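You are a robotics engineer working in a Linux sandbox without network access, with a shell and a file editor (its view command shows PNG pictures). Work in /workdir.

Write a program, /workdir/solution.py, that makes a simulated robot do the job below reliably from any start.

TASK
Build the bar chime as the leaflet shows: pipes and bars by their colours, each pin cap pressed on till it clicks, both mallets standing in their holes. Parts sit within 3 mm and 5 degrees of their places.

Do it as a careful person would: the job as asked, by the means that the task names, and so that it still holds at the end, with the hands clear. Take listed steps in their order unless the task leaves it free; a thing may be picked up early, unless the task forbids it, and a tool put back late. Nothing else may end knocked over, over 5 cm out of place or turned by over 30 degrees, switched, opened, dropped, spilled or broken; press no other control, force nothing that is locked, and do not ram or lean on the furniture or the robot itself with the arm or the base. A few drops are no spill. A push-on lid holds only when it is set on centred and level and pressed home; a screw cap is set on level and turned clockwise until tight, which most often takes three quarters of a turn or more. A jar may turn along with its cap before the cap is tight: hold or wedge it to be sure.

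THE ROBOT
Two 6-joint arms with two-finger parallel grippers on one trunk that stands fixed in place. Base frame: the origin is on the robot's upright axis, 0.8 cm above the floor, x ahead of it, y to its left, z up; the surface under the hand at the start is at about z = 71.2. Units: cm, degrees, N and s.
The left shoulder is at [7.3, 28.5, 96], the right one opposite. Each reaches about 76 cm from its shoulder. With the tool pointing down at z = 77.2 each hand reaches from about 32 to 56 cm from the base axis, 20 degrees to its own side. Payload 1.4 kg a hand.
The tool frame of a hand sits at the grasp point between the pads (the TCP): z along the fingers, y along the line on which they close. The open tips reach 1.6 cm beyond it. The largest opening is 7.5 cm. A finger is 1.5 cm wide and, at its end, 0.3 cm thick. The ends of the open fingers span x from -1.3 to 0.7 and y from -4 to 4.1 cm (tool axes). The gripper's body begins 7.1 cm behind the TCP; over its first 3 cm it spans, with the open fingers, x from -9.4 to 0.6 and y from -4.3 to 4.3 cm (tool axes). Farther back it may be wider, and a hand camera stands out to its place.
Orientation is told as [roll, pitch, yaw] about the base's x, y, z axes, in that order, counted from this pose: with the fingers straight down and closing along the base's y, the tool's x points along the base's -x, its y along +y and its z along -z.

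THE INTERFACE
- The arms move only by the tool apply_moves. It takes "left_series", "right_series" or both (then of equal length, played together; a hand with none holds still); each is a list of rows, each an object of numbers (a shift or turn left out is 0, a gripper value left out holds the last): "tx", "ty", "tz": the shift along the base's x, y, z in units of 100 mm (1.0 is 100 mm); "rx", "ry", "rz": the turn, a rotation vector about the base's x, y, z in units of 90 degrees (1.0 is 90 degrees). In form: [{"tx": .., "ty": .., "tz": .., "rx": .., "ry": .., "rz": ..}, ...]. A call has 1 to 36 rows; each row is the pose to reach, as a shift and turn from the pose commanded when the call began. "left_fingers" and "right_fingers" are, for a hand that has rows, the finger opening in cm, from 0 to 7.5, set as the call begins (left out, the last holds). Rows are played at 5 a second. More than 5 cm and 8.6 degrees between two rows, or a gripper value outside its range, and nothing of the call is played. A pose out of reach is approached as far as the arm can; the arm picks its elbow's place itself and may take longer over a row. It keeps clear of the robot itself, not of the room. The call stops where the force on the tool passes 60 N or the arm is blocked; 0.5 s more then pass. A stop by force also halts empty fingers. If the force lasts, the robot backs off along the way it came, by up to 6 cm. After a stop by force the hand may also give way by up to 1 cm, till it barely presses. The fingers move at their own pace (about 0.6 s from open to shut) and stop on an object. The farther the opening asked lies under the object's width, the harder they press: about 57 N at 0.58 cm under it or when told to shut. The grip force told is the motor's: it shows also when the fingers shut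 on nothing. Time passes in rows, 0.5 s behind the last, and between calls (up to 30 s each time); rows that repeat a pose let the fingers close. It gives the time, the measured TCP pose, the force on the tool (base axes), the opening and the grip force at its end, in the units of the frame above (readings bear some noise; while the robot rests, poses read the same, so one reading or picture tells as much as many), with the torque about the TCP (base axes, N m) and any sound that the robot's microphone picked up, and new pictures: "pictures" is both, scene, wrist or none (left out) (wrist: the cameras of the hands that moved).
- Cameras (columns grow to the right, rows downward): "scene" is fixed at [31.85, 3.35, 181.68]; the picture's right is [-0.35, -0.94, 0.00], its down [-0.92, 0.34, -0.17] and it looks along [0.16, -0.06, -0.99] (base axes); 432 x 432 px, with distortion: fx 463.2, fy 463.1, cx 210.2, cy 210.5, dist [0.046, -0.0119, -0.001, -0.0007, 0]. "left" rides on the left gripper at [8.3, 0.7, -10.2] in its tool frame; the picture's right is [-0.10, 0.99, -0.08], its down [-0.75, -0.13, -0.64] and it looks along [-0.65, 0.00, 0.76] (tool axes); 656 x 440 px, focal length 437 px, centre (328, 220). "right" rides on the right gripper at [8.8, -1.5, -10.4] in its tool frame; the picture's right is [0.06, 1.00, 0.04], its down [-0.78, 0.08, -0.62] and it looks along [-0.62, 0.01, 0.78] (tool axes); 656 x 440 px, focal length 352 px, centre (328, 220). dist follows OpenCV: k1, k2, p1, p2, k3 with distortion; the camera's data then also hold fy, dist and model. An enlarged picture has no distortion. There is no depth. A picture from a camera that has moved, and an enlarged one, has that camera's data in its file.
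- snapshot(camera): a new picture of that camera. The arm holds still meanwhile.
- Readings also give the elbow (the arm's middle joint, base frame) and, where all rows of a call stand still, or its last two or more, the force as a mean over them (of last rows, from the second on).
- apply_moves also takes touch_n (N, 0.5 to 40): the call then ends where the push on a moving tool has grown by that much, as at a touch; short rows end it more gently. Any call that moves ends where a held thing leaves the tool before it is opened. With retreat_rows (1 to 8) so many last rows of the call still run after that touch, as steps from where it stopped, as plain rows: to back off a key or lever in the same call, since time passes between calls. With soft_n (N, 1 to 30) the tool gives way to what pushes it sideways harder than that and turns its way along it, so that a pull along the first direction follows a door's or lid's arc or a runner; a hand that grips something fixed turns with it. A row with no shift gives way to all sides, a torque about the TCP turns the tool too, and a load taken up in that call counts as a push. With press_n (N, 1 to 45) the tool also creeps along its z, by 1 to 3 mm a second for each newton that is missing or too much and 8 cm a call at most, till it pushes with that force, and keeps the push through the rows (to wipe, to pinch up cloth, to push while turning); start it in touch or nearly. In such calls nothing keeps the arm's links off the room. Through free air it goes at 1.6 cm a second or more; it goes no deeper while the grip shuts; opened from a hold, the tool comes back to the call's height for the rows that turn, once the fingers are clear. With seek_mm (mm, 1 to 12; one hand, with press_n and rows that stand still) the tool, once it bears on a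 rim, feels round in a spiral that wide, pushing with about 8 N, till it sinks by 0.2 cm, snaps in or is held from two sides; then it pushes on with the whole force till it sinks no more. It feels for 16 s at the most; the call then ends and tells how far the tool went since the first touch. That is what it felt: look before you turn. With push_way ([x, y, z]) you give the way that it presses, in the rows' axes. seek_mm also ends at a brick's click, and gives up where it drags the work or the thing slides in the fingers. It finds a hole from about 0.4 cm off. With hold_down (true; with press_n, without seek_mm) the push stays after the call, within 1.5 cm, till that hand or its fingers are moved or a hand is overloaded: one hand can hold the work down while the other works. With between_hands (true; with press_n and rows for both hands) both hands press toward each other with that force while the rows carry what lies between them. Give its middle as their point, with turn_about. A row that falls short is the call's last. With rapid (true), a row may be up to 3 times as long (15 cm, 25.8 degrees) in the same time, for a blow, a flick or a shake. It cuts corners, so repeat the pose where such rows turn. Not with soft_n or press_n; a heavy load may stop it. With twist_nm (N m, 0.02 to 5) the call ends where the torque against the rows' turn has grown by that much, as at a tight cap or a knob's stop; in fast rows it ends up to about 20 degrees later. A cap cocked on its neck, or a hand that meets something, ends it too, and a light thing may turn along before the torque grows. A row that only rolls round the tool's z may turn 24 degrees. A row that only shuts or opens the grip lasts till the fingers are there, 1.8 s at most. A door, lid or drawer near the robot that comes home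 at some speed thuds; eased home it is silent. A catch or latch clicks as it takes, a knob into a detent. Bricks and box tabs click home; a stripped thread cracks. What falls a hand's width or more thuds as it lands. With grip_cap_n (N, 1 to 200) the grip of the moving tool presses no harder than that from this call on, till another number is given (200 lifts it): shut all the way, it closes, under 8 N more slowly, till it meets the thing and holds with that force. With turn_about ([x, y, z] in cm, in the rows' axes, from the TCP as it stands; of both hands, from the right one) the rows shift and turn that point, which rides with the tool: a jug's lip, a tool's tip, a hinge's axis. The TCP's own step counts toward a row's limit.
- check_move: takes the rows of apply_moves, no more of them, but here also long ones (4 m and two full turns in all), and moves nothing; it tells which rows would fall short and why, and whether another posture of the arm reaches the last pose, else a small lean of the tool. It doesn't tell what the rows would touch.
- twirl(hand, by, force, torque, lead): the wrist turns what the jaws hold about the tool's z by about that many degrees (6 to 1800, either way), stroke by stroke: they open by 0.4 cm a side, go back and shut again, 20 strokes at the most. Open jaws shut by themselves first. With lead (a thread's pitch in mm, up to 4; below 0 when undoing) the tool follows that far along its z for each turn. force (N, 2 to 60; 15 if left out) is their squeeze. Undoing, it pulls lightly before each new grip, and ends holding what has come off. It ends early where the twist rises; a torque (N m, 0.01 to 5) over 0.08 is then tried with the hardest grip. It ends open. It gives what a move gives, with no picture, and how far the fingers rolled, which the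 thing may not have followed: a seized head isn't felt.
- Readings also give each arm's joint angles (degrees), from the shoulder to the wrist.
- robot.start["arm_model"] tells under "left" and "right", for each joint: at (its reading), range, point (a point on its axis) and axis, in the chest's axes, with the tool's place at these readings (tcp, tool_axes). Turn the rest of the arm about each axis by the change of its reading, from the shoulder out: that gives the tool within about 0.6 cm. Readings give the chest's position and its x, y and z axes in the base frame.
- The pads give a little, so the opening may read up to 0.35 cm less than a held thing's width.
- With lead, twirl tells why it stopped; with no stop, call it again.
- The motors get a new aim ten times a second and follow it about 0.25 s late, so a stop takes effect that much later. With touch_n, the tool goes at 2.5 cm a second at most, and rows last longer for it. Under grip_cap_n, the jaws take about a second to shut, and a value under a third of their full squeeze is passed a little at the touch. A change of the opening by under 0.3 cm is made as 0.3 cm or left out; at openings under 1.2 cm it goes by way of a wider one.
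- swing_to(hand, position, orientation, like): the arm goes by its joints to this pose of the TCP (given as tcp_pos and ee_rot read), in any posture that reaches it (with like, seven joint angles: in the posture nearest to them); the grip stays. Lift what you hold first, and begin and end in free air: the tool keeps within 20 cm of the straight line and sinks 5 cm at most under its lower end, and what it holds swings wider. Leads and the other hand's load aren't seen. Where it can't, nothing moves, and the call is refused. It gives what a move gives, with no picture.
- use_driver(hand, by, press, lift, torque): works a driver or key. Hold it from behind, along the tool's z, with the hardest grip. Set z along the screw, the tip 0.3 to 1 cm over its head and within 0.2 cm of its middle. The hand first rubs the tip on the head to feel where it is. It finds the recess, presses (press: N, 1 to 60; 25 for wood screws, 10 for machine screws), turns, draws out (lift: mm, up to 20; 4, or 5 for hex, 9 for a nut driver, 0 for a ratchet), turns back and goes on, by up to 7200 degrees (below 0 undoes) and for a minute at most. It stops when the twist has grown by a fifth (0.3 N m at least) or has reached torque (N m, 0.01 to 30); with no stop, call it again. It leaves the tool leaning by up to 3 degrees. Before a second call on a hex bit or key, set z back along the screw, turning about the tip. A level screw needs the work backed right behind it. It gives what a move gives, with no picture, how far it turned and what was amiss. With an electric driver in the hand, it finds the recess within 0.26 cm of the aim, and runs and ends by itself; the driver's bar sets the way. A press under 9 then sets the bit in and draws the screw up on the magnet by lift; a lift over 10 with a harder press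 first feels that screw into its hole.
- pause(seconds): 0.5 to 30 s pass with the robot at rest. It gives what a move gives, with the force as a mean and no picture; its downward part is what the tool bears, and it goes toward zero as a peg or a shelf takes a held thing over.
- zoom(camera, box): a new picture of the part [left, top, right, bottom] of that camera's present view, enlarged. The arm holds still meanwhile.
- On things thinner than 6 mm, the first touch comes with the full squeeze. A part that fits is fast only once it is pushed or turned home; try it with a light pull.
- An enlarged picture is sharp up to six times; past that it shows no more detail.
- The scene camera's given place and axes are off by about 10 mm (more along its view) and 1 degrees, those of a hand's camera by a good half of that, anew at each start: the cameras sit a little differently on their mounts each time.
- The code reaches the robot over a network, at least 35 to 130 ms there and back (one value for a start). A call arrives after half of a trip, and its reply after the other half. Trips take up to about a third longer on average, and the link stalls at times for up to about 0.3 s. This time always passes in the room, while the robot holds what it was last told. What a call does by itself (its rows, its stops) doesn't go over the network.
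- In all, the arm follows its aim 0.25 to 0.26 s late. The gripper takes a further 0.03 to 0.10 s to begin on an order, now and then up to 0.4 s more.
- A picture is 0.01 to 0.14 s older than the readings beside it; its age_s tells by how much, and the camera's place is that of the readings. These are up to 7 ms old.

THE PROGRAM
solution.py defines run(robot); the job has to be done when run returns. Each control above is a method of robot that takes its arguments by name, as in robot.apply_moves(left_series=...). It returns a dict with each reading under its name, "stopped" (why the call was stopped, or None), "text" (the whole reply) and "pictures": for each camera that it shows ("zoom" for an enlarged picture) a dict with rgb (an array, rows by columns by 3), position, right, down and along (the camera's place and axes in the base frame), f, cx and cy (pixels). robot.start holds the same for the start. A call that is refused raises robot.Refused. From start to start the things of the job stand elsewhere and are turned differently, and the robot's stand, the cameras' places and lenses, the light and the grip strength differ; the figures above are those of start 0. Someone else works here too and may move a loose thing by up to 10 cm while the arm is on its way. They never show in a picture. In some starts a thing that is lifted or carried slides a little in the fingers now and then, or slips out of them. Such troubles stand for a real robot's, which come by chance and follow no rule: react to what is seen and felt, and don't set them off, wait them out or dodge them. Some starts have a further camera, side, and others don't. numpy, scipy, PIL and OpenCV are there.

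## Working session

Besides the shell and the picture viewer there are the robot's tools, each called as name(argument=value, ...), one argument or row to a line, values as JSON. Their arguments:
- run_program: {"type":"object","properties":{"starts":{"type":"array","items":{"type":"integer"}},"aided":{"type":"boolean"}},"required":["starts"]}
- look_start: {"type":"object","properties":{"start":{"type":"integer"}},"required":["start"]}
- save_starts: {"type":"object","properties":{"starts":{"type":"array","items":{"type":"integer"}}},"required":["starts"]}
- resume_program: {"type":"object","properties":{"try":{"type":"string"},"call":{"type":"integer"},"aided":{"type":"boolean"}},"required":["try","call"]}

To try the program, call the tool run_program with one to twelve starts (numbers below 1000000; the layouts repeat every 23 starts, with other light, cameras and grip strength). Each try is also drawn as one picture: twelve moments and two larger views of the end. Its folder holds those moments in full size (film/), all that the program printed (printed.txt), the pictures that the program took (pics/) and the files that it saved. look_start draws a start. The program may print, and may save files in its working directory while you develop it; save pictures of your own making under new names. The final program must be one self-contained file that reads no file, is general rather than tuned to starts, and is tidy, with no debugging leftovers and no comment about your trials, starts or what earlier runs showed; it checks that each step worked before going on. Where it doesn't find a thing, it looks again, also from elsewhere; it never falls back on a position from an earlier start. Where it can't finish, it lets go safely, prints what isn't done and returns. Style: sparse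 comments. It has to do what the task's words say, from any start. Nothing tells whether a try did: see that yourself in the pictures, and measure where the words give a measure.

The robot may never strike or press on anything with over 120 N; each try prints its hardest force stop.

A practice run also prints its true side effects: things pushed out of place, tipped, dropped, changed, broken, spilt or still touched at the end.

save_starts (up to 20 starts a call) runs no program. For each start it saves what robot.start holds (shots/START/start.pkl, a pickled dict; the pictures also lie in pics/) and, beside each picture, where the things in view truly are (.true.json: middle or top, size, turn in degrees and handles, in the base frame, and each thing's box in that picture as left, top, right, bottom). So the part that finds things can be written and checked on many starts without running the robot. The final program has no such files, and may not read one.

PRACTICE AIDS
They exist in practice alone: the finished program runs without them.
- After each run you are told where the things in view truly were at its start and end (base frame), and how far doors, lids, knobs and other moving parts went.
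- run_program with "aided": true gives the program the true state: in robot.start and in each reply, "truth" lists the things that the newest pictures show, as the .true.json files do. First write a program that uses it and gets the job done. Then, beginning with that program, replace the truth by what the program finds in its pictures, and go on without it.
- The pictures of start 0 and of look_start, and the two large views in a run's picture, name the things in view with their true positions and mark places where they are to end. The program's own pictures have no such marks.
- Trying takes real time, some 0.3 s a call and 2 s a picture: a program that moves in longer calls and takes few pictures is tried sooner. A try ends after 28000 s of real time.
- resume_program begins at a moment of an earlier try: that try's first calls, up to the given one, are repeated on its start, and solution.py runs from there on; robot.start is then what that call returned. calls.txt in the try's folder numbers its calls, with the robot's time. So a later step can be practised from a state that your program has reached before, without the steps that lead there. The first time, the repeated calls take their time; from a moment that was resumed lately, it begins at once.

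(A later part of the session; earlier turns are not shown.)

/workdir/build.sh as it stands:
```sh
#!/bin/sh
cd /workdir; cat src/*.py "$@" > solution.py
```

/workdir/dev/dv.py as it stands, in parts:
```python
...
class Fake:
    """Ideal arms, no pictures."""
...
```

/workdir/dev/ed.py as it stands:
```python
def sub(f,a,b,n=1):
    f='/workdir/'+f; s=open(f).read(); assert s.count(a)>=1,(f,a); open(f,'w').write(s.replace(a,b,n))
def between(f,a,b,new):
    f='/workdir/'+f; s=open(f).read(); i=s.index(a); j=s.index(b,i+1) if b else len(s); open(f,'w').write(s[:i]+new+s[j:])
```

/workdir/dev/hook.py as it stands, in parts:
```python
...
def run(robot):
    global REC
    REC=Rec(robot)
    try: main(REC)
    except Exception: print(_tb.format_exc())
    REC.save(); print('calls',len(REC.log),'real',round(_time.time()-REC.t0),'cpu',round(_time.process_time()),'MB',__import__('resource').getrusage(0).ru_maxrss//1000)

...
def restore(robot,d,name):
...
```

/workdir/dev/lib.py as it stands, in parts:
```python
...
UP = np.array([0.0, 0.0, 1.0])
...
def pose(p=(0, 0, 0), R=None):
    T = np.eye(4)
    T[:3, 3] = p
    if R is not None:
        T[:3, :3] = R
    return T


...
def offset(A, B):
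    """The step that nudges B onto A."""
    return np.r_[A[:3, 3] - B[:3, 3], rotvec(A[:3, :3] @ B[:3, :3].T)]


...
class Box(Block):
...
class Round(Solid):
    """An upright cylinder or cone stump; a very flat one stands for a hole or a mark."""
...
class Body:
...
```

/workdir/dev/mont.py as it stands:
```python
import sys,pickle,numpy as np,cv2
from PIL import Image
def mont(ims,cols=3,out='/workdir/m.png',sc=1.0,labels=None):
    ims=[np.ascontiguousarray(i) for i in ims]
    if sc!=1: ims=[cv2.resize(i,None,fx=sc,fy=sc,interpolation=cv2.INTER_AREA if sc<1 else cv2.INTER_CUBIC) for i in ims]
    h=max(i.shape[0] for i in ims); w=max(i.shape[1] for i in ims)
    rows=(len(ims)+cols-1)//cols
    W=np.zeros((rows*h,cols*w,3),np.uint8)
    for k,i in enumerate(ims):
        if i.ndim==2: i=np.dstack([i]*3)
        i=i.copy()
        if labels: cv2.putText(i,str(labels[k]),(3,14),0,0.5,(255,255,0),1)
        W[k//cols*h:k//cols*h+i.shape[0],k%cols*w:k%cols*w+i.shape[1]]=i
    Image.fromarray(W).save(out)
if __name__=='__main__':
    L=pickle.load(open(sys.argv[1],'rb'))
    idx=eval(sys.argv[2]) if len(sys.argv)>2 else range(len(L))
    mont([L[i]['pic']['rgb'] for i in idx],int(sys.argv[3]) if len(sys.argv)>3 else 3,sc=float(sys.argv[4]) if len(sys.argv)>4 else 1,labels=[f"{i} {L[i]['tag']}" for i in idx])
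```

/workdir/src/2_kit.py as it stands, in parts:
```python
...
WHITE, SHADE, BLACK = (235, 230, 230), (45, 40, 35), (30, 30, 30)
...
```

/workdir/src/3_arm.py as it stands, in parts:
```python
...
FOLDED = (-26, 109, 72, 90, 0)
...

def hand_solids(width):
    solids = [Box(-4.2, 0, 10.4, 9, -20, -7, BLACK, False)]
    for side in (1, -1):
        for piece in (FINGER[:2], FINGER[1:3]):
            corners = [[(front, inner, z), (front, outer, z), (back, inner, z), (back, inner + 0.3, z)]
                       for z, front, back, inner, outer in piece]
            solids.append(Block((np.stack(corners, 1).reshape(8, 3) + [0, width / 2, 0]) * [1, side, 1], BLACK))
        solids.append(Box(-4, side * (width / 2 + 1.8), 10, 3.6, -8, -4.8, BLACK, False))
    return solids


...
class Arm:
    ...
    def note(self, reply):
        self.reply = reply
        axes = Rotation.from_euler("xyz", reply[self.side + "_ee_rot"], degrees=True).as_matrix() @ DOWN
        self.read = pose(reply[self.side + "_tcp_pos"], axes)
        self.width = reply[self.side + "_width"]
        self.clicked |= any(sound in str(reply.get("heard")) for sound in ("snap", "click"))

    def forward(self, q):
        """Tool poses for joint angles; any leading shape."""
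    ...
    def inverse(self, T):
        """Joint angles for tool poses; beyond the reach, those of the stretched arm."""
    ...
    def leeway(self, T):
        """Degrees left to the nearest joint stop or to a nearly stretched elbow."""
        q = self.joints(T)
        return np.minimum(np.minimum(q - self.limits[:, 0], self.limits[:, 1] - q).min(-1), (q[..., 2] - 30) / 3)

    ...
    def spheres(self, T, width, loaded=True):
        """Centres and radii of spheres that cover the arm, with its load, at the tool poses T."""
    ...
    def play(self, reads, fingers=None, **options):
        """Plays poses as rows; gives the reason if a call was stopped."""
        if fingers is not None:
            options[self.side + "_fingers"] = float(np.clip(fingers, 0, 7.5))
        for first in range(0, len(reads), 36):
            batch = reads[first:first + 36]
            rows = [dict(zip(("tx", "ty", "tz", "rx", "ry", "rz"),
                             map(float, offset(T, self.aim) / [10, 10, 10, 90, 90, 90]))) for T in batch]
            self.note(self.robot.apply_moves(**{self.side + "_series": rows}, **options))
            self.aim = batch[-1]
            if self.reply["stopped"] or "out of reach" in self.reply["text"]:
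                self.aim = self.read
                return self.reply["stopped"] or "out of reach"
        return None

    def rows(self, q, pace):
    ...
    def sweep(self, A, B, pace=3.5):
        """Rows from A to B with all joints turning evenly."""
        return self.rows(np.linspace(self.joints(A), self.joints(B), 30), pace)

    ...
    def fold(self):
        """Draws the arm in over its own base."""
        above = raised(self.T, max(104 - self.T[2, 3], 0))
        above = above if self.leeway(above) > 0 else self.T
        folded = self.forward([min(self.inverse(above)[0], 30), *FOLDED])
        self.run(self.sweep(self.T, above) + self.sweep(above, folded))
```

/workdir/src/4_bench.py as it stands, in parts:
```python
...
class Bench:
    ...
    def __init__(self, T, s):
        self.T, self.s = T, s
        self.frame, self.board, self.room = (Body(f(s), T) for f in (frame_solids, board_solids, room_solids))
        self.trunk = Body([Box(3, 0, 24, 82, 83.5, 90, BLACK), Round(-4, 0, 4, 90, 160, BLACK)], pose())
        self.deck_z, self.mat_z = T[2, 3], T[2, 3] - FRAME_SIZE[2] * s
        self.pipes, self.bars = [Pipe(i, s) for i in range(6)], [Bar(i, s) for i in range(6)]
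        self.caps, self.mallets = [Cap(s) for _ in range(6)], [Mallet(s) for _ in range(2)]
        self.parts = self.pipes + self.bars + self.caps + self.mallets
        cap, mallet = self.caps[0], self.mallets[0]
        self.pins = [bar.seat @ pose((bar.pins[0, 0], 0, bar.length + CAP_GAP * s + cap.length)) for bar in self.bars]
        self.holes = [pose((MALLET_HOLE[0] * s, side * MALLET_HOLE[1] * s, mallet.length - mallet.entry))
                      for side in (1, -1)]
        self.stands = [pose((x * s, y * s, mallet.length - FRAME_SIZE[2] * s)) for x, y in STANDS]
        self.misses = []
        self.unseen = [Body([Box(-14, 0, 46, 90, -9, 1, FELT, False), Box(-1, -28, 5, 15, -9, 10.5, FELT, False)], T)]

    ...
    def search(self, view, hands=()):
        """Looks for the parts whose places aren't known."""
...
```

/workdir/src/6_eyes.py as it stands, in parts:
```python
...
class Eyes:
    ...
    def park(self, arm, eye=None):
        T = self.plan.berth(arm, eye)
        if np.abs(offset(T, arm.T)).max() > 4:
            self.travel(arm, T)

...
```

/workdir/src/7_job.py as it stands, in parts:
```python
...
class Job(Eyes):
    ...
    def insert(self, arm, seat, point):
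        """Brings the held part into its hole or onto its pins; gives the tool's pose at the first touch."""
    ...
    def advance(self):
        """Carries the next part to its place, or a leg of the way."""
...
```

```bash
cd /workdir; grep -v "dip\|kept" runs/020_start9/printed.txt | cut -c1-200 | head -150
```

```text
SURVEY 63 redp -7,-31,-1.0; orap -5,-25,-1.8; yelp -7,-36,-2.6; grep -15,-33,-3.5; blup -18,-26,-4.1; purp -18,-16,-4.9; redb -13,25,-6.4; orab -13,36,-6.8; yelb -13,20,-6.7; greb -13,31,-6.6; blub -1
63 red pipe left (45, 0, 0.8)  79.9
   moved [ 0.1  -0.01  0.01] width -0.09 hold [0.3  0.   0.04 0.   0.5  0.  ]
   sight 77 [0.74, 0.66, 0.79, 0.79] foot [-0.26 -0.05  1.72] lean [-0.   0.5] dhold [-0.   0.  -0.2  0.3 -0.2 -0.4] lag [-0.14 -0.    0.09]
   sight 81 [0.79, 0.72, 0.78, 0.8] foot [ 0.1  -0.04 -0.15] lean [ 0.3 -0.2] dhold [-0.  -0.   0.  -0.   0.8  0. ] lag [0.06 0.13 0.7 ]
   sight 85 [0.77, 0.64, 0.82, 0.79] foot [ 0.01 -0.14  1.87] lean [ 0.7 -0.1] dhold [ 0.   0.  -0.  -0.  -0.3  0. ] lag [-0.07 -0.04  0.27]
   sight 89 [0.75, 0.76, 0.81, 0.79] foot [ 0.04 -0.04 -0.89] lean [0.5 0.2] dhold [-0.   0.   0.   0.   0.4 -0.1] lag [-0.07 -0.01  0.08]
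   sight 94 [0.84, 0.69, 0.78, 0.76] foot [ 0.02  0.01 -6.12] lean [-0.2 -0.2] dhold  lag [-0.2   0.07 -0.4 ]
94 orange pipe left (45, 0, 0.8)  161.0
   moved [0.17 0.11 0.01] width -0.17 hold [0.25 0.   0.06 0.   0.48 0.  ]
   sight 107 [0.86, 0.69, 0.81, 0.79] foot [0.06 0.27 1.92] lean [-0.4 -0.8] dhold [ 0.   0.  -0.1 -0.4  0.5  0.4] lag [0.08 0.06 0.28]
   sight 111 [0.92, 0.8, 0.81, 0.77] foot [ 0.09 -0.05 -0.18] lean [-0.4  0.1] dhold [-0.  -0.   0.  -0.   0.2  0. ] lag [ 0.05 -0.07  0.81]
   sight 115 [0.86, 0.68, 0.81, 0.73] foot [ 0.11 -0.07  1.63] lean [-0.1  0.1] dhold [-0.  -0.  -0.   0.1 -0.2 -0. ] lag [ 0.08 -0.09  0.18]
   sight 119 [0.91, 0.8, 0.81, 0.76] foot [ 0.09 -0.05 -0.18] lean [-0.3  0. ] dhold [ 0.  -0.  -0.  -0.   0.2  0. ] lag [0.1  0.03 0.82]
   sight 123 [0.87, 0.68, 0.81, 0.77] foot [-0.01 -0.07  1.66] lean [-0. -0.] dhold [-0.   0.   0.   0.  -0.1 -0.1] lag [-0.    0.06  0.22]
   sight 127 [0.91, 0.87, 0.8, 0.74] foot [-0.01 -0.01 -0.81] lean [ 0.1 -0.2] dhold [ 0.  -0.  -0.  -0.1  0.5  0.1] lag [0.   0.09 0.19]
   sight 132 [0.9, 0.78, 0.82, 0.73] foot [ 0.02 -0.04 -5.28] lean [ 0.1 -0. ] dhold  lag [-0.33 -0.02 -0.24]
132 yellow pipe right (52, 0, 0.8)  186.5
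   moved [-0.23 -0.05 -0.02] width -0.07 hold [ 0.18  0.   -0.03  0.    0.57 -0.  ]
   sight 146 [0.67, 0.69, 0.83, 0.77] foot [-0.11  0.08  2.1 ] lean [-0.5  0.6] dhold [-0.  -0.  -0.   0.5 -0.  -0.6] lag [-0.07 -0.07  0.35]
   sight 150 [0.78, 0.76, 0.71, 0.78] foot [-0.02 -0.08 -1.11] lean [0.4 0.4] dhold [ 0.  0. -0. -0.  0.  0.] lag [-0.17 -0.06  0.01]
   sight 155 [0.86, 0.71, 0.69, 0.75] foot [-0.01  0.02 -4.51] lean [ 0.3 -0.1] dhold  lag [-0.16 -0.15 -0.61]
155 green pipe left (39, 0, 0.8)  262.3
   moved [-0.15 -0.22  0.11] width -0.07 hold [0.22 0.   0.05 0.   0.44 0.  ]
   sight 169 [0.77, 0.72, 0.87, 0.74] foot [-0.07  0.1   1.86] lean [ 0.1 -1.1] dhold [-0.1 -0.  -0.1 -0.3  0.9  0.2] lag [-0.03 -0.    0.18]
   sight 173 [0.86, 0.89, 0.81, 0.74] foot [ 0.11 -0.04 -0.13] lean [-0.1  0.2] dhold [-0.  -0.   0.  -0.1  0.2  0.1] lag [ 0.02 -0.04  0.85]
   sight 177 [0.78, 0.72, 0.89, 0.74] foot [ 0.15 -0.04  1.71] lean [-0.2  0.3] dhold [ 0.   0.   0.   0.1 -0.1 -0. ] lag [ 0.04 -0.08  0.25]
   sight 181 [0.85, 0.9, 0.77, 0.73] foot [-0.04  0.01 -0.69] lean [0.3 0.2] dhold [-0.   0.  -0.   0.1  0.1 -0.1] lag [-0.11  0.    0.32]
   sight 186 [0.94, 0.97, 0.81, 0.74] foot [-0.03  0.   -3.58] lean [ 0.1 -0.1] dhold  lag [-0.29  0.07 -0.47]
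186 blue pipe left (25, 0, 0.8)  346.4
   moved [-0.04 -0.35  0.01] width -0.09 hold [ 0.22  0.   -0.01  0.    0.63 -0.  ]
   sight 199 [0.84, 0.75, 0.9, 0.74] foot [0.02 0.18 2.12] lean [-0.3 -0.5] dhold [ 0.1 -0.  -0.3 -0.3  0.6  0.1] lag [ 0.07 -0.07  0.29]
   sight 203 [0.88, 0.88, 0.82, 0.72] foot [-0.05 -0.03 -0.59] lean [-0.2  0.3] dhold [ 0.  -0.  -0.   0.1  0.  -0. ] lag [-0.03 -0.07  0.36]
   sight 208 [0.94, 0.95, 0.87, 0.73] foot [-0.05  0.03 -3.  ] lean [0.  0.1] dhold  lag [-0.17  0.03 -0.45]
208 purple pipe left (25, 0, 0.8)  387.6
   moved [ 0.02 -0.52  0.04] width -0.05 hold [ 0.08  0.   -0.02  0.    0.37  0.  ]
   sight 221 [0.81, 0.32, 0.88, 0.68] foot [-0.07  0.22  1.59] lean [-0.9 -0.4] dhold [ 0.1 -0.  -0.1 -0.4 -0.5  0.2] lag [-0.08  0.11 -0.03]
   sight 225 [0.84, 0.31, 0.86, 0.73] foot [-0.04 -0.05 -0.23] lean [ 0.6 -0.1] dhold [ 0.1  0.  -0.2  0.   0.9 -0. ] lag [0.1  0.01 0.39]
   sight 229 [0.76, 0.33, 0.91, 0.73] foot [-0.22  0.03  1.96] lean [ 0.8 -0.6] dhold [ 0.   0.  -0.  -0.   0.2  0. ] lag [0.01 0.09 0.11]
   sight 233 [0.85, 0.62, 0.85, 0.7] foot [-0.02 -0.04 -0.49] lean [-0.2  0.3] dhold [ 0.   0.  -0.   0.1 -0.1 -0.1] lag [-0.07 -0.01  0.34]
   sight 238 [0.93, 0.96, 0.87, 0.71] foot [ 0.03 -0.06 -2.26] lean [-0.2  0.2] dhold  lag [-0.04  0.1  -0.45]
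238 red bar left (10, 2, 1.1)  440.9
   moved [0.04 0.2  0.16] width -0.08 hold [ 0.02  0.   -0.07  0.    0.22 -0.  ]
   sight 251 [0.91, 0.97, 0.91, 0.87] foot [ 0.02 -0.04  1.56] lean [-0.9  0.3] dhold [-0.  -0.   0.1  0.5 -0.5 -0.3] lag [-0.    0.08  0.02]
   sight 255 [0.95, 0.9, 0.85, 0.84] foot [-0.04  0.08 -1.49] lean [ 0.2 -0.2] dhold [ 0.  -0.   0.  -0.  -0.3 -0. ] lag [-0.12  0.14 -0.  ]
   sight 260 [1.0, 0.95, 0.89, 0.85] foot [ 0.04  0.08 -1.77] lean [ 0.1 -0.1] dhold  lag [ 0.09 -0.02 -0.28]
260 orange bar left (18, 2, 1.1)  479.9
   moved [-0.05  0.14  0.63] width -0.08 hold [-0.04  0.   -0.14  0.    0.28  0.  ]
   sight 273 [0.97, 0.95, 0.83, 0.86] foot [ 0.02 -0.03  1.6 ] lean [-0.8 -0.5] dhold [-0.  -0.   0.1 -0.3 -0.5 -0.1] lag [-0.02  0.09  0.16]
   sight 277 [1.0, 0.88, 0.83, 0.86] foot [-0.08  0.06 -1.48] lean [ 0.2 -0.5] dhold [ 0.   0.   0.  -0.4 -0.3  0.2] lag [-0.21  0.08 -0.07]
   sight 282 [0.96, 0.97, 0.8, 0.86] foot [-0.01  0.04 -1.77] lean [ 0.2 -0.4] dhold  lag [-0.19  0.11 -0.53]
282 yellow bar left (10, -2, 1.1)  518.4
   moved [-0.01  0.06  0.49] width -0.08 hold [ 0.09  0.   -0.1   0.    0.31  0.  ]
   sight 295 [0.98, 0.94, 0.83, 0.88] foot [-0.06  0.12  1.26] lean [-0.  -0.7] dhold [-0.  -0.   0.2 -0.4 -0.3  0.3] lag [-0.19  0.02 -0.16]
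   sight 299 [0.96, 0.85, 0.79, 0.86] foot [-0.01 -0.08 -1.34] lean [ 0.1 -0.2] dhold [-0.   0.  -0.   0.   0.1 -0. ] lag [-0.13  0.07 -0.01]
   sight 304 [0.99, 0.95, 0.82, 0.89] foot [ 0.03 -0.07 -1.76] lean [ 0.2 -0.4] dhold  lag [-0.18  0.1  -0.54]
304 green bar left (18, -2, 1.1)  556.2
   moved [0.1  0.24 0.2 ] width -0.06 hold [ 0.06  0.   -0.1   0.    0.42  0.  ]
   sight 317 [0.98, 0.95, 0.79, 0.88] foot [-0.21 -0.03  1.38] lean [0.2 0.1] dhold [-0.  -0.  -0.1  0.5  0.   0.4] lag [-0.22  0.04 -0.24]
   sight 321 [0.97, 0.96, 0.8, 0.86] foot [ 0.05  0.07 -1.2 ] lean [-0.  0.] dhold [-0.   0.  -0.  -0.1 -0.1 -0.2] lag [-0.14  0.14  0.08]
   sight 326 [1.0, 0.94, 0.8, 0.86] foot [-0.    0.08 -1.77] lean [ 0.2 -0.2] dhold  lag [-0.12  0.17 -0.57]
326 blue bar right (39, -2, 1.1)  577.8
   moved [-0.26  0.85  0.41] width -0.08 hold [ 0.13  0.   -0.06  0.    0.14 -0.  ]
   sight 340 [0.65, 0.54, 0.74, 0.83] foot [-0.31  0.17  1.78] lean [-1.5 -0.8] dhold [-0.   0.  -0.  -0.4 -1.7  0.2] lag [-0.22 -0.08  0.13]
   sight 344 [0.69, 0.68, 0.72, 0.79] foot [ 0.51  0.13 -0.88] lean [-0.6 -0.6] dhold [ 0.1  0.  -0.  -0.4 -0.1  0.2] lag [0.17 0.29 0.47]
   sight 348 [0.92, 0.88, 0.83, 0.83] foot [-0.62 -0.27  1.24] lean [0.2 0.3] dhold [ 0.4 -0.  -0.4  0.2 -0.3  0. ] lag [-0.25 -0.11 -0.43]
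   sight 352 [0.86, 0.92, 0.69, 0.76] foot [-0.    0.05 -1.67] lean [0.3 1.3] dhold [ 0.  -0.   0.   0.4  0.1 -0.4] lag [-0.31 -0.05 -0.41]
   sight 357 [0.99, 0.9, 0.74, 0.78] foot [ 0.1   0.09 -1.8 ] lean [0.2 0.6] dhold  lag [0.1  0.15 0.11]
364 purple bar left (25, -2, 1.1)  674.4
   moved [ 0.35 -0.25  0.13] width -0.08 hold [-0.17  0.   -0.15  0.    0.29 -0.  ]
   sight 377 [0.9, 0.94, 0.76, 0.85] foot [-0.33  0.    1.27] lean [0.2 0.3] dhold [ 0.   0.  -0.   0.   0.1 -0.5] lag [-0.25  0.14 -0.26]
   sight 381 [0.92, 0.83, 0.72, 0.81] foot [ 0.1   0.05 -1.  ] lean [ 0.3 -0.2] dhold [-0.  -0.  -0.   0.1 -0.   0. ] lag [-0.11  0.1   0.06]
   sight 386 [0.99, 0.9, 0.77, 0.83] foot [ 0.04  0.11 -1.75] lean [ 0.1 -0.2] dhold  lag [-0.1   0.1  -0.76]
386 pin cap left (45, 0, 1.4)  716.0
Looking again: the pin cap is not where it was.
SURVEY 404 pinc -25,-27,-8.1; pinc -21,-44,-8.1; pinc -28,-10,-8.1; pinc -28,-34,-8.1; pinc -23,-24,-6.8; pinc -21,-18,-6.8; malm -1,-24,8.2; malm -1,-33,8.2
404 pin cap left (32, 0, 1.15)  729.7
   moved [-0.19 -0.39  0.32] width -0.12 hold [ 0.12  0.    0.08  0.    0.47 -0.  ]
   sight 417 [0.66, 0.86, 0.75, 0.81] foot [-0.21  0.06  1.81] lean [ 0.2 -0.1] dhold [ 0.1  0.  -0.2  0.   0.7 -0. ] lag [-0.    0.09  0.22]
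   sight 421 [0.85, 0.85, 0.74, 0.8] foot [ 0.01 -0.03 -0.76] lean [-0.  -0.3] dhold [ 0.  -0.   0.  -0.3  0.4  0.2] lag [0.03 0.13 0.19]
   press [([-1, 0, 14], '', ''), ([-1, 0, 20], 'snap', ''), ([-1, 0, 2], '', '')]
   sight 429 [0.91, 0.95, 0.75, 0.82] foot [-0.01 -0.01 -0.93] lean [1.3 0.3] dhold  lag [-0.12  0.07 -0.44]
429 pin cap left (0, 0, 1.15)  794.3
   moved [-0.1  -0.28  0.15] width -0.14 hold [ 0.06  0.   -0.1   0.    0.13  0.  ]
   sight 442 [0.71, 0.89, 0.65, 0.79] foot [0.13 0.07 1.84] lean [-0.3 -0.9] dhold [ 0.  -0.  -0.1 -0.8  0.6 -0. ] lag [0.11 0.09 0.16]
   sight 446 [0.79, 0.74, 0.7, 0.81] foot [ 0.    0.03 -0.67] lean [-0.4  0.4] dhold [ 0.  -0.  -0.   0.2 -0.1  0. ] lag [0.08 0.19 0.21]
   press [([1, 0, 13], '', ''), ([-2, 0, 18], 'snap', ''), ([0, 0, 0], '', '')]
   sight 454 [0.88, 1.0, 0.69, 0.81] foot [-0.    0.01 -0.95] lean [ 0.9 -0. ] dhold  lag [-0.01  0.04 -0.44]
454 pin cap left (0, 0, 1.15)  840.4
   moved [-0.14 -0.17  0.05] width -0.14 hold [-0.    0.    0.09  0.    0.34 -0.  ]
Looking again: right arm: out of reach.
SURVEY 484 pinc -25,-27,-8.1; pinc -21,-44,-8.1; pinc -23,-24,-6.8; pinc -14,-12,-6.8; malm -1,-24,8.2; malm -1,-33,8.2
484 pin cap left (0, 0, 1.15)  882.6
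   moved [-0.12 -0.01  0.18] width -0.14 hold [-0.    0.    0.01  0.    0.16  0.  ]
   sight 497 [0.82, 0.42, 0.74, 0.75] foot [ 0.04 -0.    1.62] lean [-0.3 -0.1] dhold [-0.   0.   0.1 -0.3  0.3  0. ] lag [-0.03 -0.04  0.12]
   sight 501 [0.83, 0.91, 0.78, 0.77] foot [ 0.05 -0.02 -0.65] lean [ 0.2 -0. ] dhold [-0.  -0.   0.1  0.2  0.5  0.1] lag [0.02 0.09 0.36]
   press [([-1, 1, 14], '', ''), ([-1, 1, 19], '', ''), ([1, 0, 25], 'snap', ''), ([-5, 2, -1], '', '')]
   sight 510 [0.93, 1.0, 0.88, 0.74] foot [ 0.02  0.02 -0.95] lean [0.9 0.2] dhold  lag [-0.05  0.07 -0.41]
510 pin cap left (10, 0, 1.15)  943.2
   moved [ 0.01 -0.46 -1.21] width -0.16 hold [ 0.15  0.    1.07  0.    0.19 -0.  ]
Looking again: right arm: out of reach.
SURVEY 541 pinc -25,-27,-8.1; pinc -21,-44,-8.1; pinc -14,-12,-6.8; malm -1,-24,8.2; malm -1,-33,8.2
541 pin cap left (10, 0, 1.15)  991.6
   moved [-0.2  -0.1   0.24] width -0.12 hold [-0.05  0.    0.01  0.    0.37  0.  ]
Looking again: right arm: out of reach.
SURVEY 571 pinc -25,-27,-8.1; pinc -21,-44,-8.1; pinc -14,-12,-6.8; malm -1,-24,8.2; malm -1,-33,8.2
571 pin cap left (10, 0, 1.15)  1042.9
   moved [-0.16 -0.05  0.24] width -0.12 hold [-0.06  0.   -0.02  0.    0.36  0.  ]
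Looking again: right arm: out of reach.
SURVEY 601 pinc -25,-27,-8.1; pinc -21,-44,-8.1; pinc -14,-12,-6.8; malm -1,-24,8.2; malm -1,-33,8.2
601 pin cap left (10, 0, 1.15)  1095.1
   moved [-0.16 -0.08  0.21] width -0.12 hold [-0.05  0.   -0.04  0.    0.33  0.  ]
Looking again: right arm: out of reach.
SURVEY 631 pinc -25,-27,-8.1; pinc -21,-44,-8.1; pinc -14,-12,-6.8; malm -1,-24,8.2; malm -1,-33,8.2
631 pin cap left (10, 0, 1.15)  1147.2
   moved [-0.06  0.08  0.23] width -0.12 hold [ 0.04  0.   -0.03  0.    0.35 -0.  ]
Looking again: right arm: out of reach.
SURVEY 661 pinc -25,-27,-8.1; pinc -21,-44,-8.1; pinc -14,-12,-6.8; malm -1,-24,8.2; malm -1,-33,8.2
661 pin cap left (10, 0, 1.15)  1198.5
   moved [-0.15 -0.11  0.19] width -0.1 hold [ 0.04  0.    0.04  0.    0.49 -0.  ]
Looking again: right arm: out of reach.
SURVEY 691 pinc -25,-27,-8.1; pinc -21,-44,-8.1; pinc -14,-12,-6.8; malm -1,-24,8.2; malm -1,-33,8.2
691 pin cap left (10, 0, 1.15)  1251.0
   moved [-0.2  -0.12  0.26] width -0.1 hold [0.05 0.   0.05 0.   0.7  0.  ]
Looking again: right arm: out of reach.
SURVEY 721 pinc -25,-27,-8.1; pinc -21,-44,-8.1; pinc -14,-12,-6.8; malm -1,-24,8.2; malm -1,-33,8.2
721 pin cap left (10, 0, 1.15)  1302.2
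   moved [-0.05 -0.02  0.2 ] width -0.12 hold [-0.04  0.    0.04  0.    0.41 -0.  ]
Looking again: right arm: out of reach.
SURVEY 751 pinc -25,-27,-8.1; pinc -21,-44,-8.1; pinc -14,-12,-6.8; malm -1,-24,8.2; malm -1,-33,8.2
751 pin cap left (10, 0, 1.15)  1355.3
   moved [-0.12  0.01  0.25] width -0.12 hold [ 0.01  0.   -0.01  0.    0.43  0.  ]
Looking again: right arm: out of reach.
SURVEY 781 pinc -25,-27,-8.1; pinc -21,-44,-8.1; pinc -14,-12,-6.8; malm -1,-24,8.2; malm -1,-33,8.2
781 pin cap left (10, 0, 1.15)  1406.6
   moved [-0.21 -0.13  0.23] width -0.12 hold [ 0.06  0.   -0.05  0.    0.36  0.  ]
Looking again: right arm: out of reach.
SURVEY 811 pinc -25,-27,-8.1; pinc -21,-44,-8.1; pinc -14,-12,-6.8; malm -1,-24,8.2; malm -1,-33,8.2
811 pin cap left (10, 0, 1.15)  1459.1
   moved [-0.16 -0.08  0.23] width -0.12 hold [-0.04  0.    0.    0.    0.27  0.  ]
Looking again: right arm: out of reach.
SURVEY 841 pinc -25,-27,-8.1; pinc -21,-44,-8.1; pinc -14,-12,-6.8; malm -1,-24,8.2; malm -1,-33,8.2
841 pin cap left (10, 0, 1.15)  1511.2
   moved [-0.16 -0.05  0.23] width -0.12 hold [ 0.02  0.   -0.01  0.    0.54 -0.  ]
Looking again: right arm: out of reach.
Not in place: pin cap, pin cap, pin cap, mallet, mallet.
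calls 859 real 1648 cpu 162 MB 325
```

```bash
cd /workdir && python - <<'EOF'
import pickle
for d in ('020_start9','020_start0'):
    L=pickle.load(open(f'runs/{d}/rec.pkl','rb')); n=0
    for k,(name,kw,r) in enumerate(L):
        if 'out of reach' in r.get('text',''):
            print(k,name,kw,[l for l in r['text'].split('\n') if not l.startswith(('left','chest'))]); n+=1
            if n>0: break
EOF
```

```text
463 apply_moves {} ['time_s: 861.9', 'right_tcp_pos: [22.25, -15.27, 96.34]', 'right_ee_rot: [-3.0, -47.4, 53.1]', 'right_force: [0.4, -0.1, 1.4]', 'right_torque: [0.01, 0.03, 0.0]', 'right_width: 3.55', 'right_grasp_force: 0.1', 'right_joint angles: [38.1, -48.5, 0.0, 146.8, 34.8, 81.9, -10.2]', 'right_elbow: [-7.98, -40.98, 113.51]', "right hand out of reach, approached as far as the arm can: row 5 (row 5: the arm would meet the robot's body; short by 2.0 cm and 4.0 degrees)", "right joints allow a turn about the tool's z of: [0.0, -120.0]"]
121 apply_moves {} ['time_s: 222.3', 'right_tcp_pos: [18.57, -17.89, 97.65]', 'right_ee_rot: [-6.4, -43.7, 27.4]', 'right_force: [0.9, 1.4, 1.0]', 'right_torque: [-0.03, 0.02, 0.02]', 'right_width: 3.9', 'right_grasp_force: 0.1', 'right_joint angles: [65.9, -48.6, 0.0, 140.1, 55.4, 120.9, 31.7]', 'right_elbow: [-1.29, -46.2, 113.5]', "right hand out of reach, approached as far as the arm can: row 11 (row 11: the arm would meet the robot's body; short by 2.2 cm and 6.0 degrees)", "right joints allow a turn about the tool's z of: [90.0, 0.0]"]
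```

```bash
cd /workdir && cat > dev/m4.py <<'EOF'
def main(robot):
    J=Job(robot); a=J.arms[1]; print(a.limits)
    for b in J.arms: b.fold()
    J.arms[0].run(J.arms[0].sweep(J.arms[0].T,J.arms[0].forward([-30,*FOLDED])))
    rng=np.random.default_rng(0); D=[]
    while len(D)<260:
        q=rng.uniform([-40,-70,70,-20,30,-90],[90,30,178,90,150,90]); T=a.forward(q)
        if a.leeway(T)<3 or np.abs(a.inverse(T)-q).max()>1 or a.spheres(T,7.5)[0][:,2].min()<93: continue
        rows=[dict(zip(("tx","ty","tz","rx","ry","rz"),map(float,offset(X,a.aim)/[10,10,10,90,90,90]))) for X in a.forward(np.linspace(a.inverse(a.aim),q,11)[1:])]
        try: t=robot.check_move(right_series=rows)['text']
        except robot.Refused as e: t='REF '+str(e)
        D.append((q,t))
    _pk.dump((a.inverse(a.aim),D),open('D.pkl','wb'))
EOF
./build.sh dev/hook.py dev/m4.py
```

```text
(no output)
```

run_program(
  starts=[9],
)

```text
start 9: the program ran to its end; ended at 24 s after 263 calls; force stops 0; side effects: none; picture: runs/021_start9/film.png
truly, at the start (base frame, cm): red collared pipe middle [51.3, -17.0, 76.1], turned -140.0 degrees; red tone bar middle [36.9, 37.9, 73.8], turned -82.0 degrees; orange collared pipe middle [52.4, -10.7, 75.7], turned -14.0 degrees; orange tone bar middle [35.4, 48.8, 73.8], turned -82.0 degrees; yellow collared pipe middle [51.4, -21.7, 75.3], turned -78.0 degrees; yellow tone bar middle [37.7, 32.5, 73.8], turned -82.0 degrees; green collared pipe middle [43.8, -20.4, 74.8], turned -82.0 degrees; green tone bar middle [36.2, 43.4, 73.8], turned -82.0 degrees; blue collared pipe middle [39.0, -13.2, 74.6], turned -94.0 degrees; blue tone bar middle [40.0, 12.8, 73.8], turned -172.0 degrees; purple collared pipe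 middle [37.6, -3.2, 74.2], turned -119.0 degrees; purple tone bar middle [34.4, 12.0, 73.8], turned 8.0 degrees; chime mallet middle [55.9, -8.5, 81.0], turned -82.0 degrees; chime mallet middle [57.1, -17.3, 81.0], turned -82.0 degrees; pin cap middle [27.3, 1.4, 71.8], turned 144.0 degrees; pin cap middle [35.5, -5.9, 73.1], turned -105.0 degrees
truly, at the end (base frame, cm): red collared pipe middle [51.3, -17.0, 76.1], turned -140.0 degrees; red tone bar middle [36.9, 37.9, 73.8], turned -82.0 degrees; orange collared pipe middle [52.4, -10.7, 75.7], turned -14.0 degrees; orange tone bar middle [35.4, 48.8, 73.8], turned -82.0 degrees; yellow collared pipe middle [51.4, -21.7, 75.3], turned -78.0 degrees; yellow tone bar middle [37.7, 32.5, 73.8], turned -82.0 degrees; green collared pipe middle [43.8, -20.4, 74.8], turned -82.0 degrees; green tone bar middle [36.2, 43.4, 73.8], turned -82.0 degrees; blue collared pipe middle [39.0, -13.2, 74.6], turned -94.0 degrees; blue tone bar middle [40.0, 12.8, 73.8], turned -172.0 degrees; purple collared pipe middle [37.6, -3.2, 74.2], turned -119.0 degrees; purple tone bar middle [34.4, 12.0, 73.8], turned 8.0 degrees; chime mallet middle [55.9, -8.5, 81.0], turned -82.0 degrees; chime mallet middle [57.1, -17.3, 81.0], turned -82.0 degrees; pin cap middle [27.3, 1.4, 71.8], turned 144.0 degrees; pin cap middle [35.5, -5.9, 73.1], turned -105.0 degrees
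[[-148.  173.]
 [ -88.  118.]
 [   2.  175.]
 [ -88.   88.]
 [   2.  178.]
 [-118.  118.]]
calls 264 real 30 cpu 2 MB 105
```

```bash
cd /workdir && python - <<'EOF'
import pickle,re,numpy as np,collections
np.set_printoptions(precision=0,suppress=True)
q0,D=pickle.load(open('runs/021_start9/D.pkl','rb'))
print(collections.Counter(re.sub(r'[\d.]+','#',t)[:110] for q,t in D).most_common(5))
out=[]
for q,t in D:
    m=re.search(r'row (\d+): ([a-z \']+)',t)
    if m: k=int(m.group(1)); out.append((tuple((q0+(q-q0)*k/10).round().astype(int).tolist()),m.group(2)[-12:]))
for o in sorted(out,key=lambda o:-o[0][1])[:25]: print(o)
print(len(out)); ok=np.array([q for q,t in D if not re.search(r'row (\d+): ',t)]); print(ok[np.argsort(ok[:,1])[:12]])
EOF
```

```text
[('every row is in reach', 244), ("right hand would fall short: row # (row #: the arm would meet the robot's body; short by # cm and # degrees; n", 9), ("right hand would fall short: row #, # (row #: the arm would meet the robot's body; short by # cm and # degrees", 4), ('right hand would fall short: row # (row #: the arm would meet the other arm; short by # cm and # degrees; no c', 2), ("right hand would fall short: row # (row #: the arm would meet the robot's body; short by # cm and # degrees; a", 1)]
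((88, 26, 70, -11, 111, -51), 'he other arm')
((85, 19, 74, 31, 53, -35), 'he other arm')
((81, 17, 102, 70, 46, 67), "robot's body")
((78, 5, 124, 73, 30, 30), "robot's body")
((77, -11, 145, 1, 39, 82), "robot's body")
((58, -19, 72, 4, 55, 71), "robot's body")
((83, -19, 140, -18, 46, 57), "robot's body")
((63, -26, 74, 1, 41, -30), "robot's body")
((73, -32, 146, -1, 46, 24), "robot's body")
((61, -35, 135, 67, 142, 36), "robot's body")
((76, -36, 131, -6, 36, 61), "robot's body")
((2, -50, 136, 69, 67, -2), "robot's body")
((42, -54, 151, 70, 51, 69), "robot's body")
((84, -57, 154, -17, 55, -36), "robot's body")
((37, -58, 136, 72, 67, 3), "robot's body")
((79, -59, 150, 36, 50, -22), "robot's body")
16
[[ 62. -69. 137.  45.  43.  17.]
 [ 78. -69. 135.  -9. 135.  83.]
 [ 42. -69. 128.  32.  63.  21.]
 [  4. -68. 124.  76.  40. -17.]
 [ 84. -68. 138. -18.  76. -34.]
 [-26. -67. 127.   7. 107. -37.]
 [ 71. -67. 149.  -1. 134.   7.]
 [-14. -66. 131.  66.  53.  76.]
 [ 88. -65. 161.  -2.  92.  82.]
 [-31. -65. 128.   5.  72. -45.]
 [-24. -65. 139.   2.  73.  76.]
 [ 31. -65. 141.  -9.  43. -18.]]
```

```bash
cd /workdir && cat src/*.py > dev/lib.py && cd dev && cat > /tmp/a.py <<'EOF'
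from dv import *
import re
q0,D=pickle.load(open('../runs/021_start9/D.pkl','rb')); J=Job(Fake(9)); a=J.arms[1]; print(a.base)
def feats(q):
    T=a.forward(q); c,r=a.spheres(T,7.5); h,hr=c[:-7],r[:-7]; el=c[-7]
    seg=lambda A,B,c,r:(cdist(c,np.linspace(A,B,40))-r[:,None]).min()
    return [seg(a.base-UP*8,a.base,h,hr),seg(a.base,el,h,hr),seg((-4,0,90),(-4,0,160),c,r),(h[:,2]-hr).min()]+list(T[:3,3])
ok=[];bad=[]
for q,t in D:
    m=re.search(r'row (\d+): ([a-z \']+); short by ([\d.]+)',t); k=int(m.group(1)) if m else 11
    for j in range(1,k): ok.append(feats(q0+(q-q0)*j/10))
    if m and 'body' in m.group(2): print(np.round(q0+(q-q0)*k/10),np.round(feats(q0+(q-q0)*k/10),1),m.group(3))
ok=np.array(ok)
for i in range(3): print(np.sort(ok[:,i])[:12].round(1))
EOF
PYTHONPATH=. python /tmp/a.py
```

```text
Traceback (most recent call last):
  File "/tmp/a.py", line 1, in <module>
    from dv import *
  File "/workdir/dev/dv.py", line 1, in <module>
    from lib import *
  File "/workdir/dev/lib.py", line 5, in <module>
    import cv2
ModuleNotFoundError: No module named 'cv2'
```

```bash
cd /workdir/dev && cp /tmp/a.py a.py && python a.py
```

```text
[  5.99 -30.01  96.02]
[ 79. -59. 150.  36.  50. -22.] [  8.2   8.2   9.3  95.    0.3 -10.1  99.3] 2.5
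[ 81.  17. 102.  70.  46.  67.] [26.5 21.8  0.2 96.4 -3.9  1.7 98.6] 2.1
[ 78.   5. 124.  73.  30.  30.] [ 17.3  13.    2.4  94.5  -5.2  -8.6 100.1] 0.7
[ 63. -26.  74.   1.  41. -30.] [ 45.7  27.7   7.7 140.7   6.1  -5.  150.6] 0.4
[ 37. -58. 136.  72.  67.   3.] [  5.9   3.8  19.   96.3   9.7 -18.8  99.3] 1.0
[ 58. -19.  72.   4.  55.  71.] [ 46.1  27.5   9.8 137.8   9.   -0.9 149. ] 1.3
[ 76. -36. 131.  -6.  36.  61.] [ 24.4  23.2   1.3 112.7  -2.9  -1.2 119.1] 4.7
[  2. -50. 136.  69.  67.  -2.] [  5.    3.6  25.3  95.1  17.1 -23.4  98. ] 0.8
[ 83. -19. 140. -18.  46.  57.] [ 24.2  23.3   0.5 102.9  -3.9   5.1 107.6] 3.0
[ 42. -54. 151.  70.  51.  69.] [  5.6   5.6  12.9  93.6   3.  -14.4  96.7] 2.4
[ 77. -11. 145.   1.  39.  82.] [20.5 19.9  0.7 92.8 -2.8  1.2 98.2] 2.7
[ 73. -32. 146.  -1.  46.  24.] [ 17.   17.    1.8  97.7   1.7   0.5 102.9] 0.7
[ 61. -35. 135.  67. 142.  36.] [  5.5   5.4  18.4  95.8  22.2 -24.2  99.2] 0.2
[ 84. -57. 154. -17.  55. -36.] [ 17.6  17.5   2.5 105.4   1.6  -1.7 113.9] 0.3
[6.1 6.4 6.5 6.5 6.7 6.9 7.1 7.2 7.2 7.4 7.6 7.8]
[4.6 4.6 5.5 5.7 6.  6.1 6.1 6.2 6.2 6.3 6.4 6.7]
[2.5 2.8 2.9 3.4 3.7 3.9 4.1 4.2 4.4 4.7 5.  5. ]
```

```bash
cd /workdir && cat > /tmp/e.py <<'EOF'
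import sys; sys.path.insert(0,'/workdir/dev')
from ed import *
sub('src/4_bench.py','''Body([Box(3, 0, 24, 82, 83.5, 90, BLACK), Round(-4, 0, 4, 90, 160, BLACK)], pose())''','''Body(trunk_solids(), pose())''')
sub('src/3_arm.py','''def hand_solids(width):''','''def trunk_solids():
    """The robot's base plate, and the space kept free for its mast, camera boom and shoulders."""
    return [Box(3, 0, 24, 82, 83.5, 90, BLACK), Box(-2, 0, 16, 60, 90, 97, BLACK), Round(-4, 0, 4, 90, 160, BLACK),
            Box(4, 0, 28, 14, 135, 170, BLACK)] + [Round(6, y, 7, 90, 101, BLACK) for y in (-30, 30)]


def hand_solids(width):''')
sub('src/3_arm.py','''            if self.reply["stopped"] or "out of reach" in self.reply["text"]:
                self.aim = self.read
                return self.reply["stopped"] or "out of reach"
        return None
''','''            if self.reply["stopped"]:
                self.aim = self.read
                return self.reply["stopped"]
            if "out of reach" in self.reply["text"] and f"row {len(batch)}:" in self.reply["text"]:
                self.take_aim()
                return "out of reach"
        return None

    def take_aim(self):
        """Commands the present pose outright, for when the pose last commanded isn't known."""
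        position, orientation, joints = (list(self.reply[f"{self.side}_{name}"])
                                         for name in ("tcp_pos", "ee_rot", "joint angles"))
        self.aim = self.read
        self.note(self.robot.swing_to(hand=self.side, position=position, orientation=orientation, like=joints))
''')
EOF
python /tmp/e.py; python - <<'EOF'
import pickle
q0,D=pickle.load(open('/workdir/runs/021_start9/D.pkl','rb'))
print([t for q,t in D if ', 10' in t][:2])
EOF
cat > dev/m5.py <<'EOF'
def main(robot):
    J,S=restore(robot,'/workdir/runs/020_start9','404'); B=J.bench
    for c in B.caps: c.done=True
    for _ in range(2): J.advance()
    for a in J.arms: J.park(a)
EOF
./build.sh dev/hook.py dev/m5.py
```

```text
["right hand would fall short: row 9, 10 (row 9: the arm would meet the robot's body; short by 2.1 cm and 4.0 degrees; no clear posture reaches the last pose from here)", "right hand would fall short: row 9, 10 (row 9: the arm would meet the robot's body; short by 1.0 cm and 2.0 degrees; no clear posture reaches the last pose from here; it does with the tool turned by [-11.0, -8.0, -7.0] degrees about the base axes)"]
```

resume_program(
  try="020_start9",
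  call=404,
)

```text
start 9: the program ran to its end; ended at 881 s after 82 calls; force stops 0; side effects: none; picture: runs/022_start9/film.png
truly, at the start (base frame, cm): red collared pipe middle [51.3, -17.0, 76.1], turned -140.0 degrees; red tone bar middle [36.9, 37.9, 73.8], turned -82.0 degrees; orange collared pipe middle [52.4, -10.7, 75.7], turned -14.0 degrees; orange tone bar middle [35.4, 48.8, 73.8], turned -82.0 degrees; yellow collared pipe middle [51.4, -21.7, 75.3], turned -78.0 degrees; yellow tone bar middle [37.7, 32.5, 73.8], turned -82.0 degrees; green collared pipe middle [43.8, -20.4, 74.8], turned -82.0 degrees; green tone bar middle [36.2, 43.4, 73.8], turned -82.0 degrees; blue collared pipe middle [39.0, -13.2, 74.6], turned -94.0 degrees; blue tone bar middle [40.0, 12.8, 73.8], turned -172.0 degrees; purple collared pipe middle [37.6, -3.2, 74.2], turned -119.0 degrees; purple tone bar middle [34.4, 12.0, 73.8], turned 8.0 degrees; chime mallet middle [55.9, -8.5, 81.0], turned -82.0 degrees; chime mallet middle [57.1, -17.3, 81.0], turned -82.0 degrees; pin cap middle [27.3, 1.4, 71.8], turned 144.0 degrees; pin cap middle [35.5, -5.9, 73.1], turned -105.0 degrees
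truly, at the end (base frame, cm): red tone bar middle [52.2, 24.8, 82.1], turned -82.0 degrees; orange collared pipe middle [52.7, 20.7, 78.1], turned -51.0 degrees; orange tone bar middle [52.7, 20.8, 82.1], turned -82.0 degrees; yellow collared pipe middle [53.3, 16.7, 78.5], turned -49.0 degrees; yellow tone bar middle [53.3, 16.6, 82.1], turned -82.0 degrees; green collared pipe middle [53.8, 12.7, 79.0], turned -76.0 degrees; green tone bar middle [53.8, 12.8, 82.1], turned -82.0 degrees; blue collared pipe middle [54.4, 8.7, 79.3], turned -79.0 degrees; blue tone bar middle [54.5, 8.8, 82.1], turned 98.0 degrees; purple collared pipe middle [55.0, 4.7, 79.6], turned -91.0 degrees; purple tone bar middle [55.0, 4.8, 82.1], turned 98.0 degrees; chime mallet middle [56.5, 28.6, 85.9], turned -52.0 degrees; chime mallet middle [60.5, 2.4, 85.9], turned -53.0 degrees; pin cap middle [27.3, 1.4, 71.8], turned 144.0 degrees; pin cap middle [35.5, -5.9, 73.1], turned -105.0 degrees; pin cap middle [33.7, -12.2, 71.8], turned -87.0 degrees
t 418 [0.98, 0.99, 0.0, 0.0, 0.79, 0.81] foot [0.39 0.18 1.78] lean [-1.5 -0.3] dhold [-0.1 -0.  -0.  -0.4 -1.4  0.5] lag [-0.04  0.03  0.1 ]
   dip (1.2, np.float64(-0.95)) [-0.05  0.03 -0.53] [0.15 0.04 0.65]
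   sight 423 [1.0, 0.98, 0.0, 0.0, 0.84, 0.8] foot [ 0.21  0.05 -0.22] lean [-0.2 -0. ] dhold [ 0.  -0.  -0.  -0.   0.6  0.1] lag [0.41 0.01 0.65]
   dip (2.6, 1.5) [ 0.01  0.03 -0.19] [-0.02  0.01  0.07]
   sight 428 [1.0, 0.98, 0.0, 0.0, 0.8, 0.83] foot [-0.09  0.1   1.7 ] lean [-0.1 -0.2] dhold [ 0.   0.  -0.  -0.  -0.4  0.1] lag [-0.02  0.    0.06]
   dip (1.2, np.float64(-0.95)) [-0.15  0.05 -0.35] [0.34 0.03 0.83]
   sight 433 [1.0, 0.98, 0.0, 0.0, 0.81, 0.83] foot [ 0.43 -0.04 -0.07] lean [-0.1  0.1] dhold [-0.   0.   0.  -0.   1.3  0.1] lag [ 0.75 -0.04  0.82]
   dip (2.6, 1.5) [-0.18  0.09 -0.37] [0.01 0.02 0.15]
   sight 438 [0.98, 0.99, 0.0, 0.0, 0.79, 0.83] foot [-0.27  0.07  1.7 ] lean [ 1.1 -0.2] dhold [ 0.  -0.  -0.  -0.   0.   0.1] lag [0.01 0.02 0.15]
   dip (1.2, np.float64(-0.95)) [-0.14  0.02 -0.35] [-0.04  0.13  0.1 ]
   sight 443 [0.98, 1.0, 0.0, 0.0, 0.82, 0.8] foot [ 0.13  0.07 -0.8 ] lean [-0.4  0. ] dhold [-0.  0.  0.  0.  0.  0.] lag [0.08 0.15 0.1 ]
   sight 449 [1.0, 1.0, 0.0, 0.0, 0.81, 0.8] foot [ 0.08  0.04 -2.88] lean [1. 0.] dhold  lag [-0.22 -0.04 -0.56]
449 mallet right (50, 0, 0.5)  763.1
   dip (2.4, -0.15) [ 0.   -0.04 -0.09] [0.07 0.04 0.32]
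   moved [-0.1  -0.28 -0.26] width -0.19 hold [ 0.1   0.    0.05  0.    0.45 -0.  ]
   dip (2.6, 1.5) [ 0.03 -0.05  0.15] [-0.16 -0.16 -0.49]
   sight 463 [0.99, 0.6, 0.71, 0.5, 0.77, 0.63] foot [0.62 0.55 1.41] lean [-2.1 -1.7] dhold [-0.  -0.1 -0.  -0.1 -3.7  0.5] lag [-0.18 -0.17 -0.48]
   dip (1.2, np.float64(-0.95)) [-0.12 -0.02 -0.05] [0.05 0.15 0.81]
   sight 468 [1.0, 0.98, 1.0, 0.5, 0.74, 0.61] foot [-0.06  0.32  0.04] lean [ 0.2 -0.2] dhold [ 0.   0.1 -0.   0.3  1.3  0.1] lag [0.3  0.3  0.79]
   dip (2.6, 1.5) [ 0.   -0.1  -0.14] [-0.3  -0.21 -0.69]
   sight 473 [1.0, 0.96, 0.86, 0.61, 0.77, 0.61] foot [-0.62 -0.26  1.  ] lean [1.6 0.9] dhold [ 0.  -0.   0.   0.2 -0.   0.1] lag [-0.32 -0.21 -0.66]
   dip (1.2, np.float64(-0.95)) [-0.05 -0.03 -0.32] [ 0.08 -0.01 -0.25]
   sight 478 [0.99, 0.99, 0.0, 0.61, 0.75, 0.6] foot [-0.06  0.02 -0.89] lean [0.7 0.8] dhold [ 0.   0.  -0.   0.2  0.8  0.1] lag [ 0.04 -0.08 -0.25]
   sight 484 [1.0, 0.98, 0.0, 0.63, 0.8, 0.63] foot [ 0.04 -0.06 -2.82] lean [2.5 1.8] dhold  lag [-0.13  0.02  0.02]
calls 83 real 167 cpu 12 MB 136
```

```bash
cd /workdir; head -8 runs/022_start9/printed.txt; python - <<'EOF'
import cv2,numpy as np
ims=[cv2.imread(f'runs/022_start9/o{k}.png') for k in (428,463)]
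w=max(i.shape[1] for i in ims); cv2.imwrite('dev/m.png',cv2.resize(np.vstack([np.pad(i,((0,0),(0,w-i.shape[1]),(0,0))) for i in ims]),None,fx=.85,fy=.85,interpolation=cv2.INTER_AREA))
EOF
```

```text
404 mallet left (50, 0, 0.5)  734.2
   dip (2.4, -0.15) [-0.08  0.06  0.01] [-0.07  0.05  0.2 ]
   moved [ 0.23 -0.09 -0.14] width -0.21 hold [0.03 0.   0.02 0.   0.55 0.  ]
   dip (2.6, 1.5) [-0.14  0.01 -0.33] [-0.04  0.03  0.1 ]
   sight 418 [0.98, 0.99, 0.0, 0.0, 0.79, 0.81] foot [0.39 0.18 1.78] lean [-1.5 -0.3] dhold [-0.1 -0.  -0.  -0.4 -1.4  0.5] lag [-0.04  0.03  0.1 ]
   dip (1.2, np.float64(-0.95)) [-0.05  0.03 -0.53] [0.15 0.04 0.65]
   sight 423 [1.0, 0.98, 0.0, 0.0, 0.84, 0.8] foot [ 0.21  0.05 -0.22] lean [-0.2 -0. ] dhold [ 0.  -0.  -0.  -0.   0.6  0.1] lag [0.41 0.01 0.65]
   dip (2.6, 1.5) [ 0.01  0.03 -0.19] [-0.02  0.01  0.07]
```

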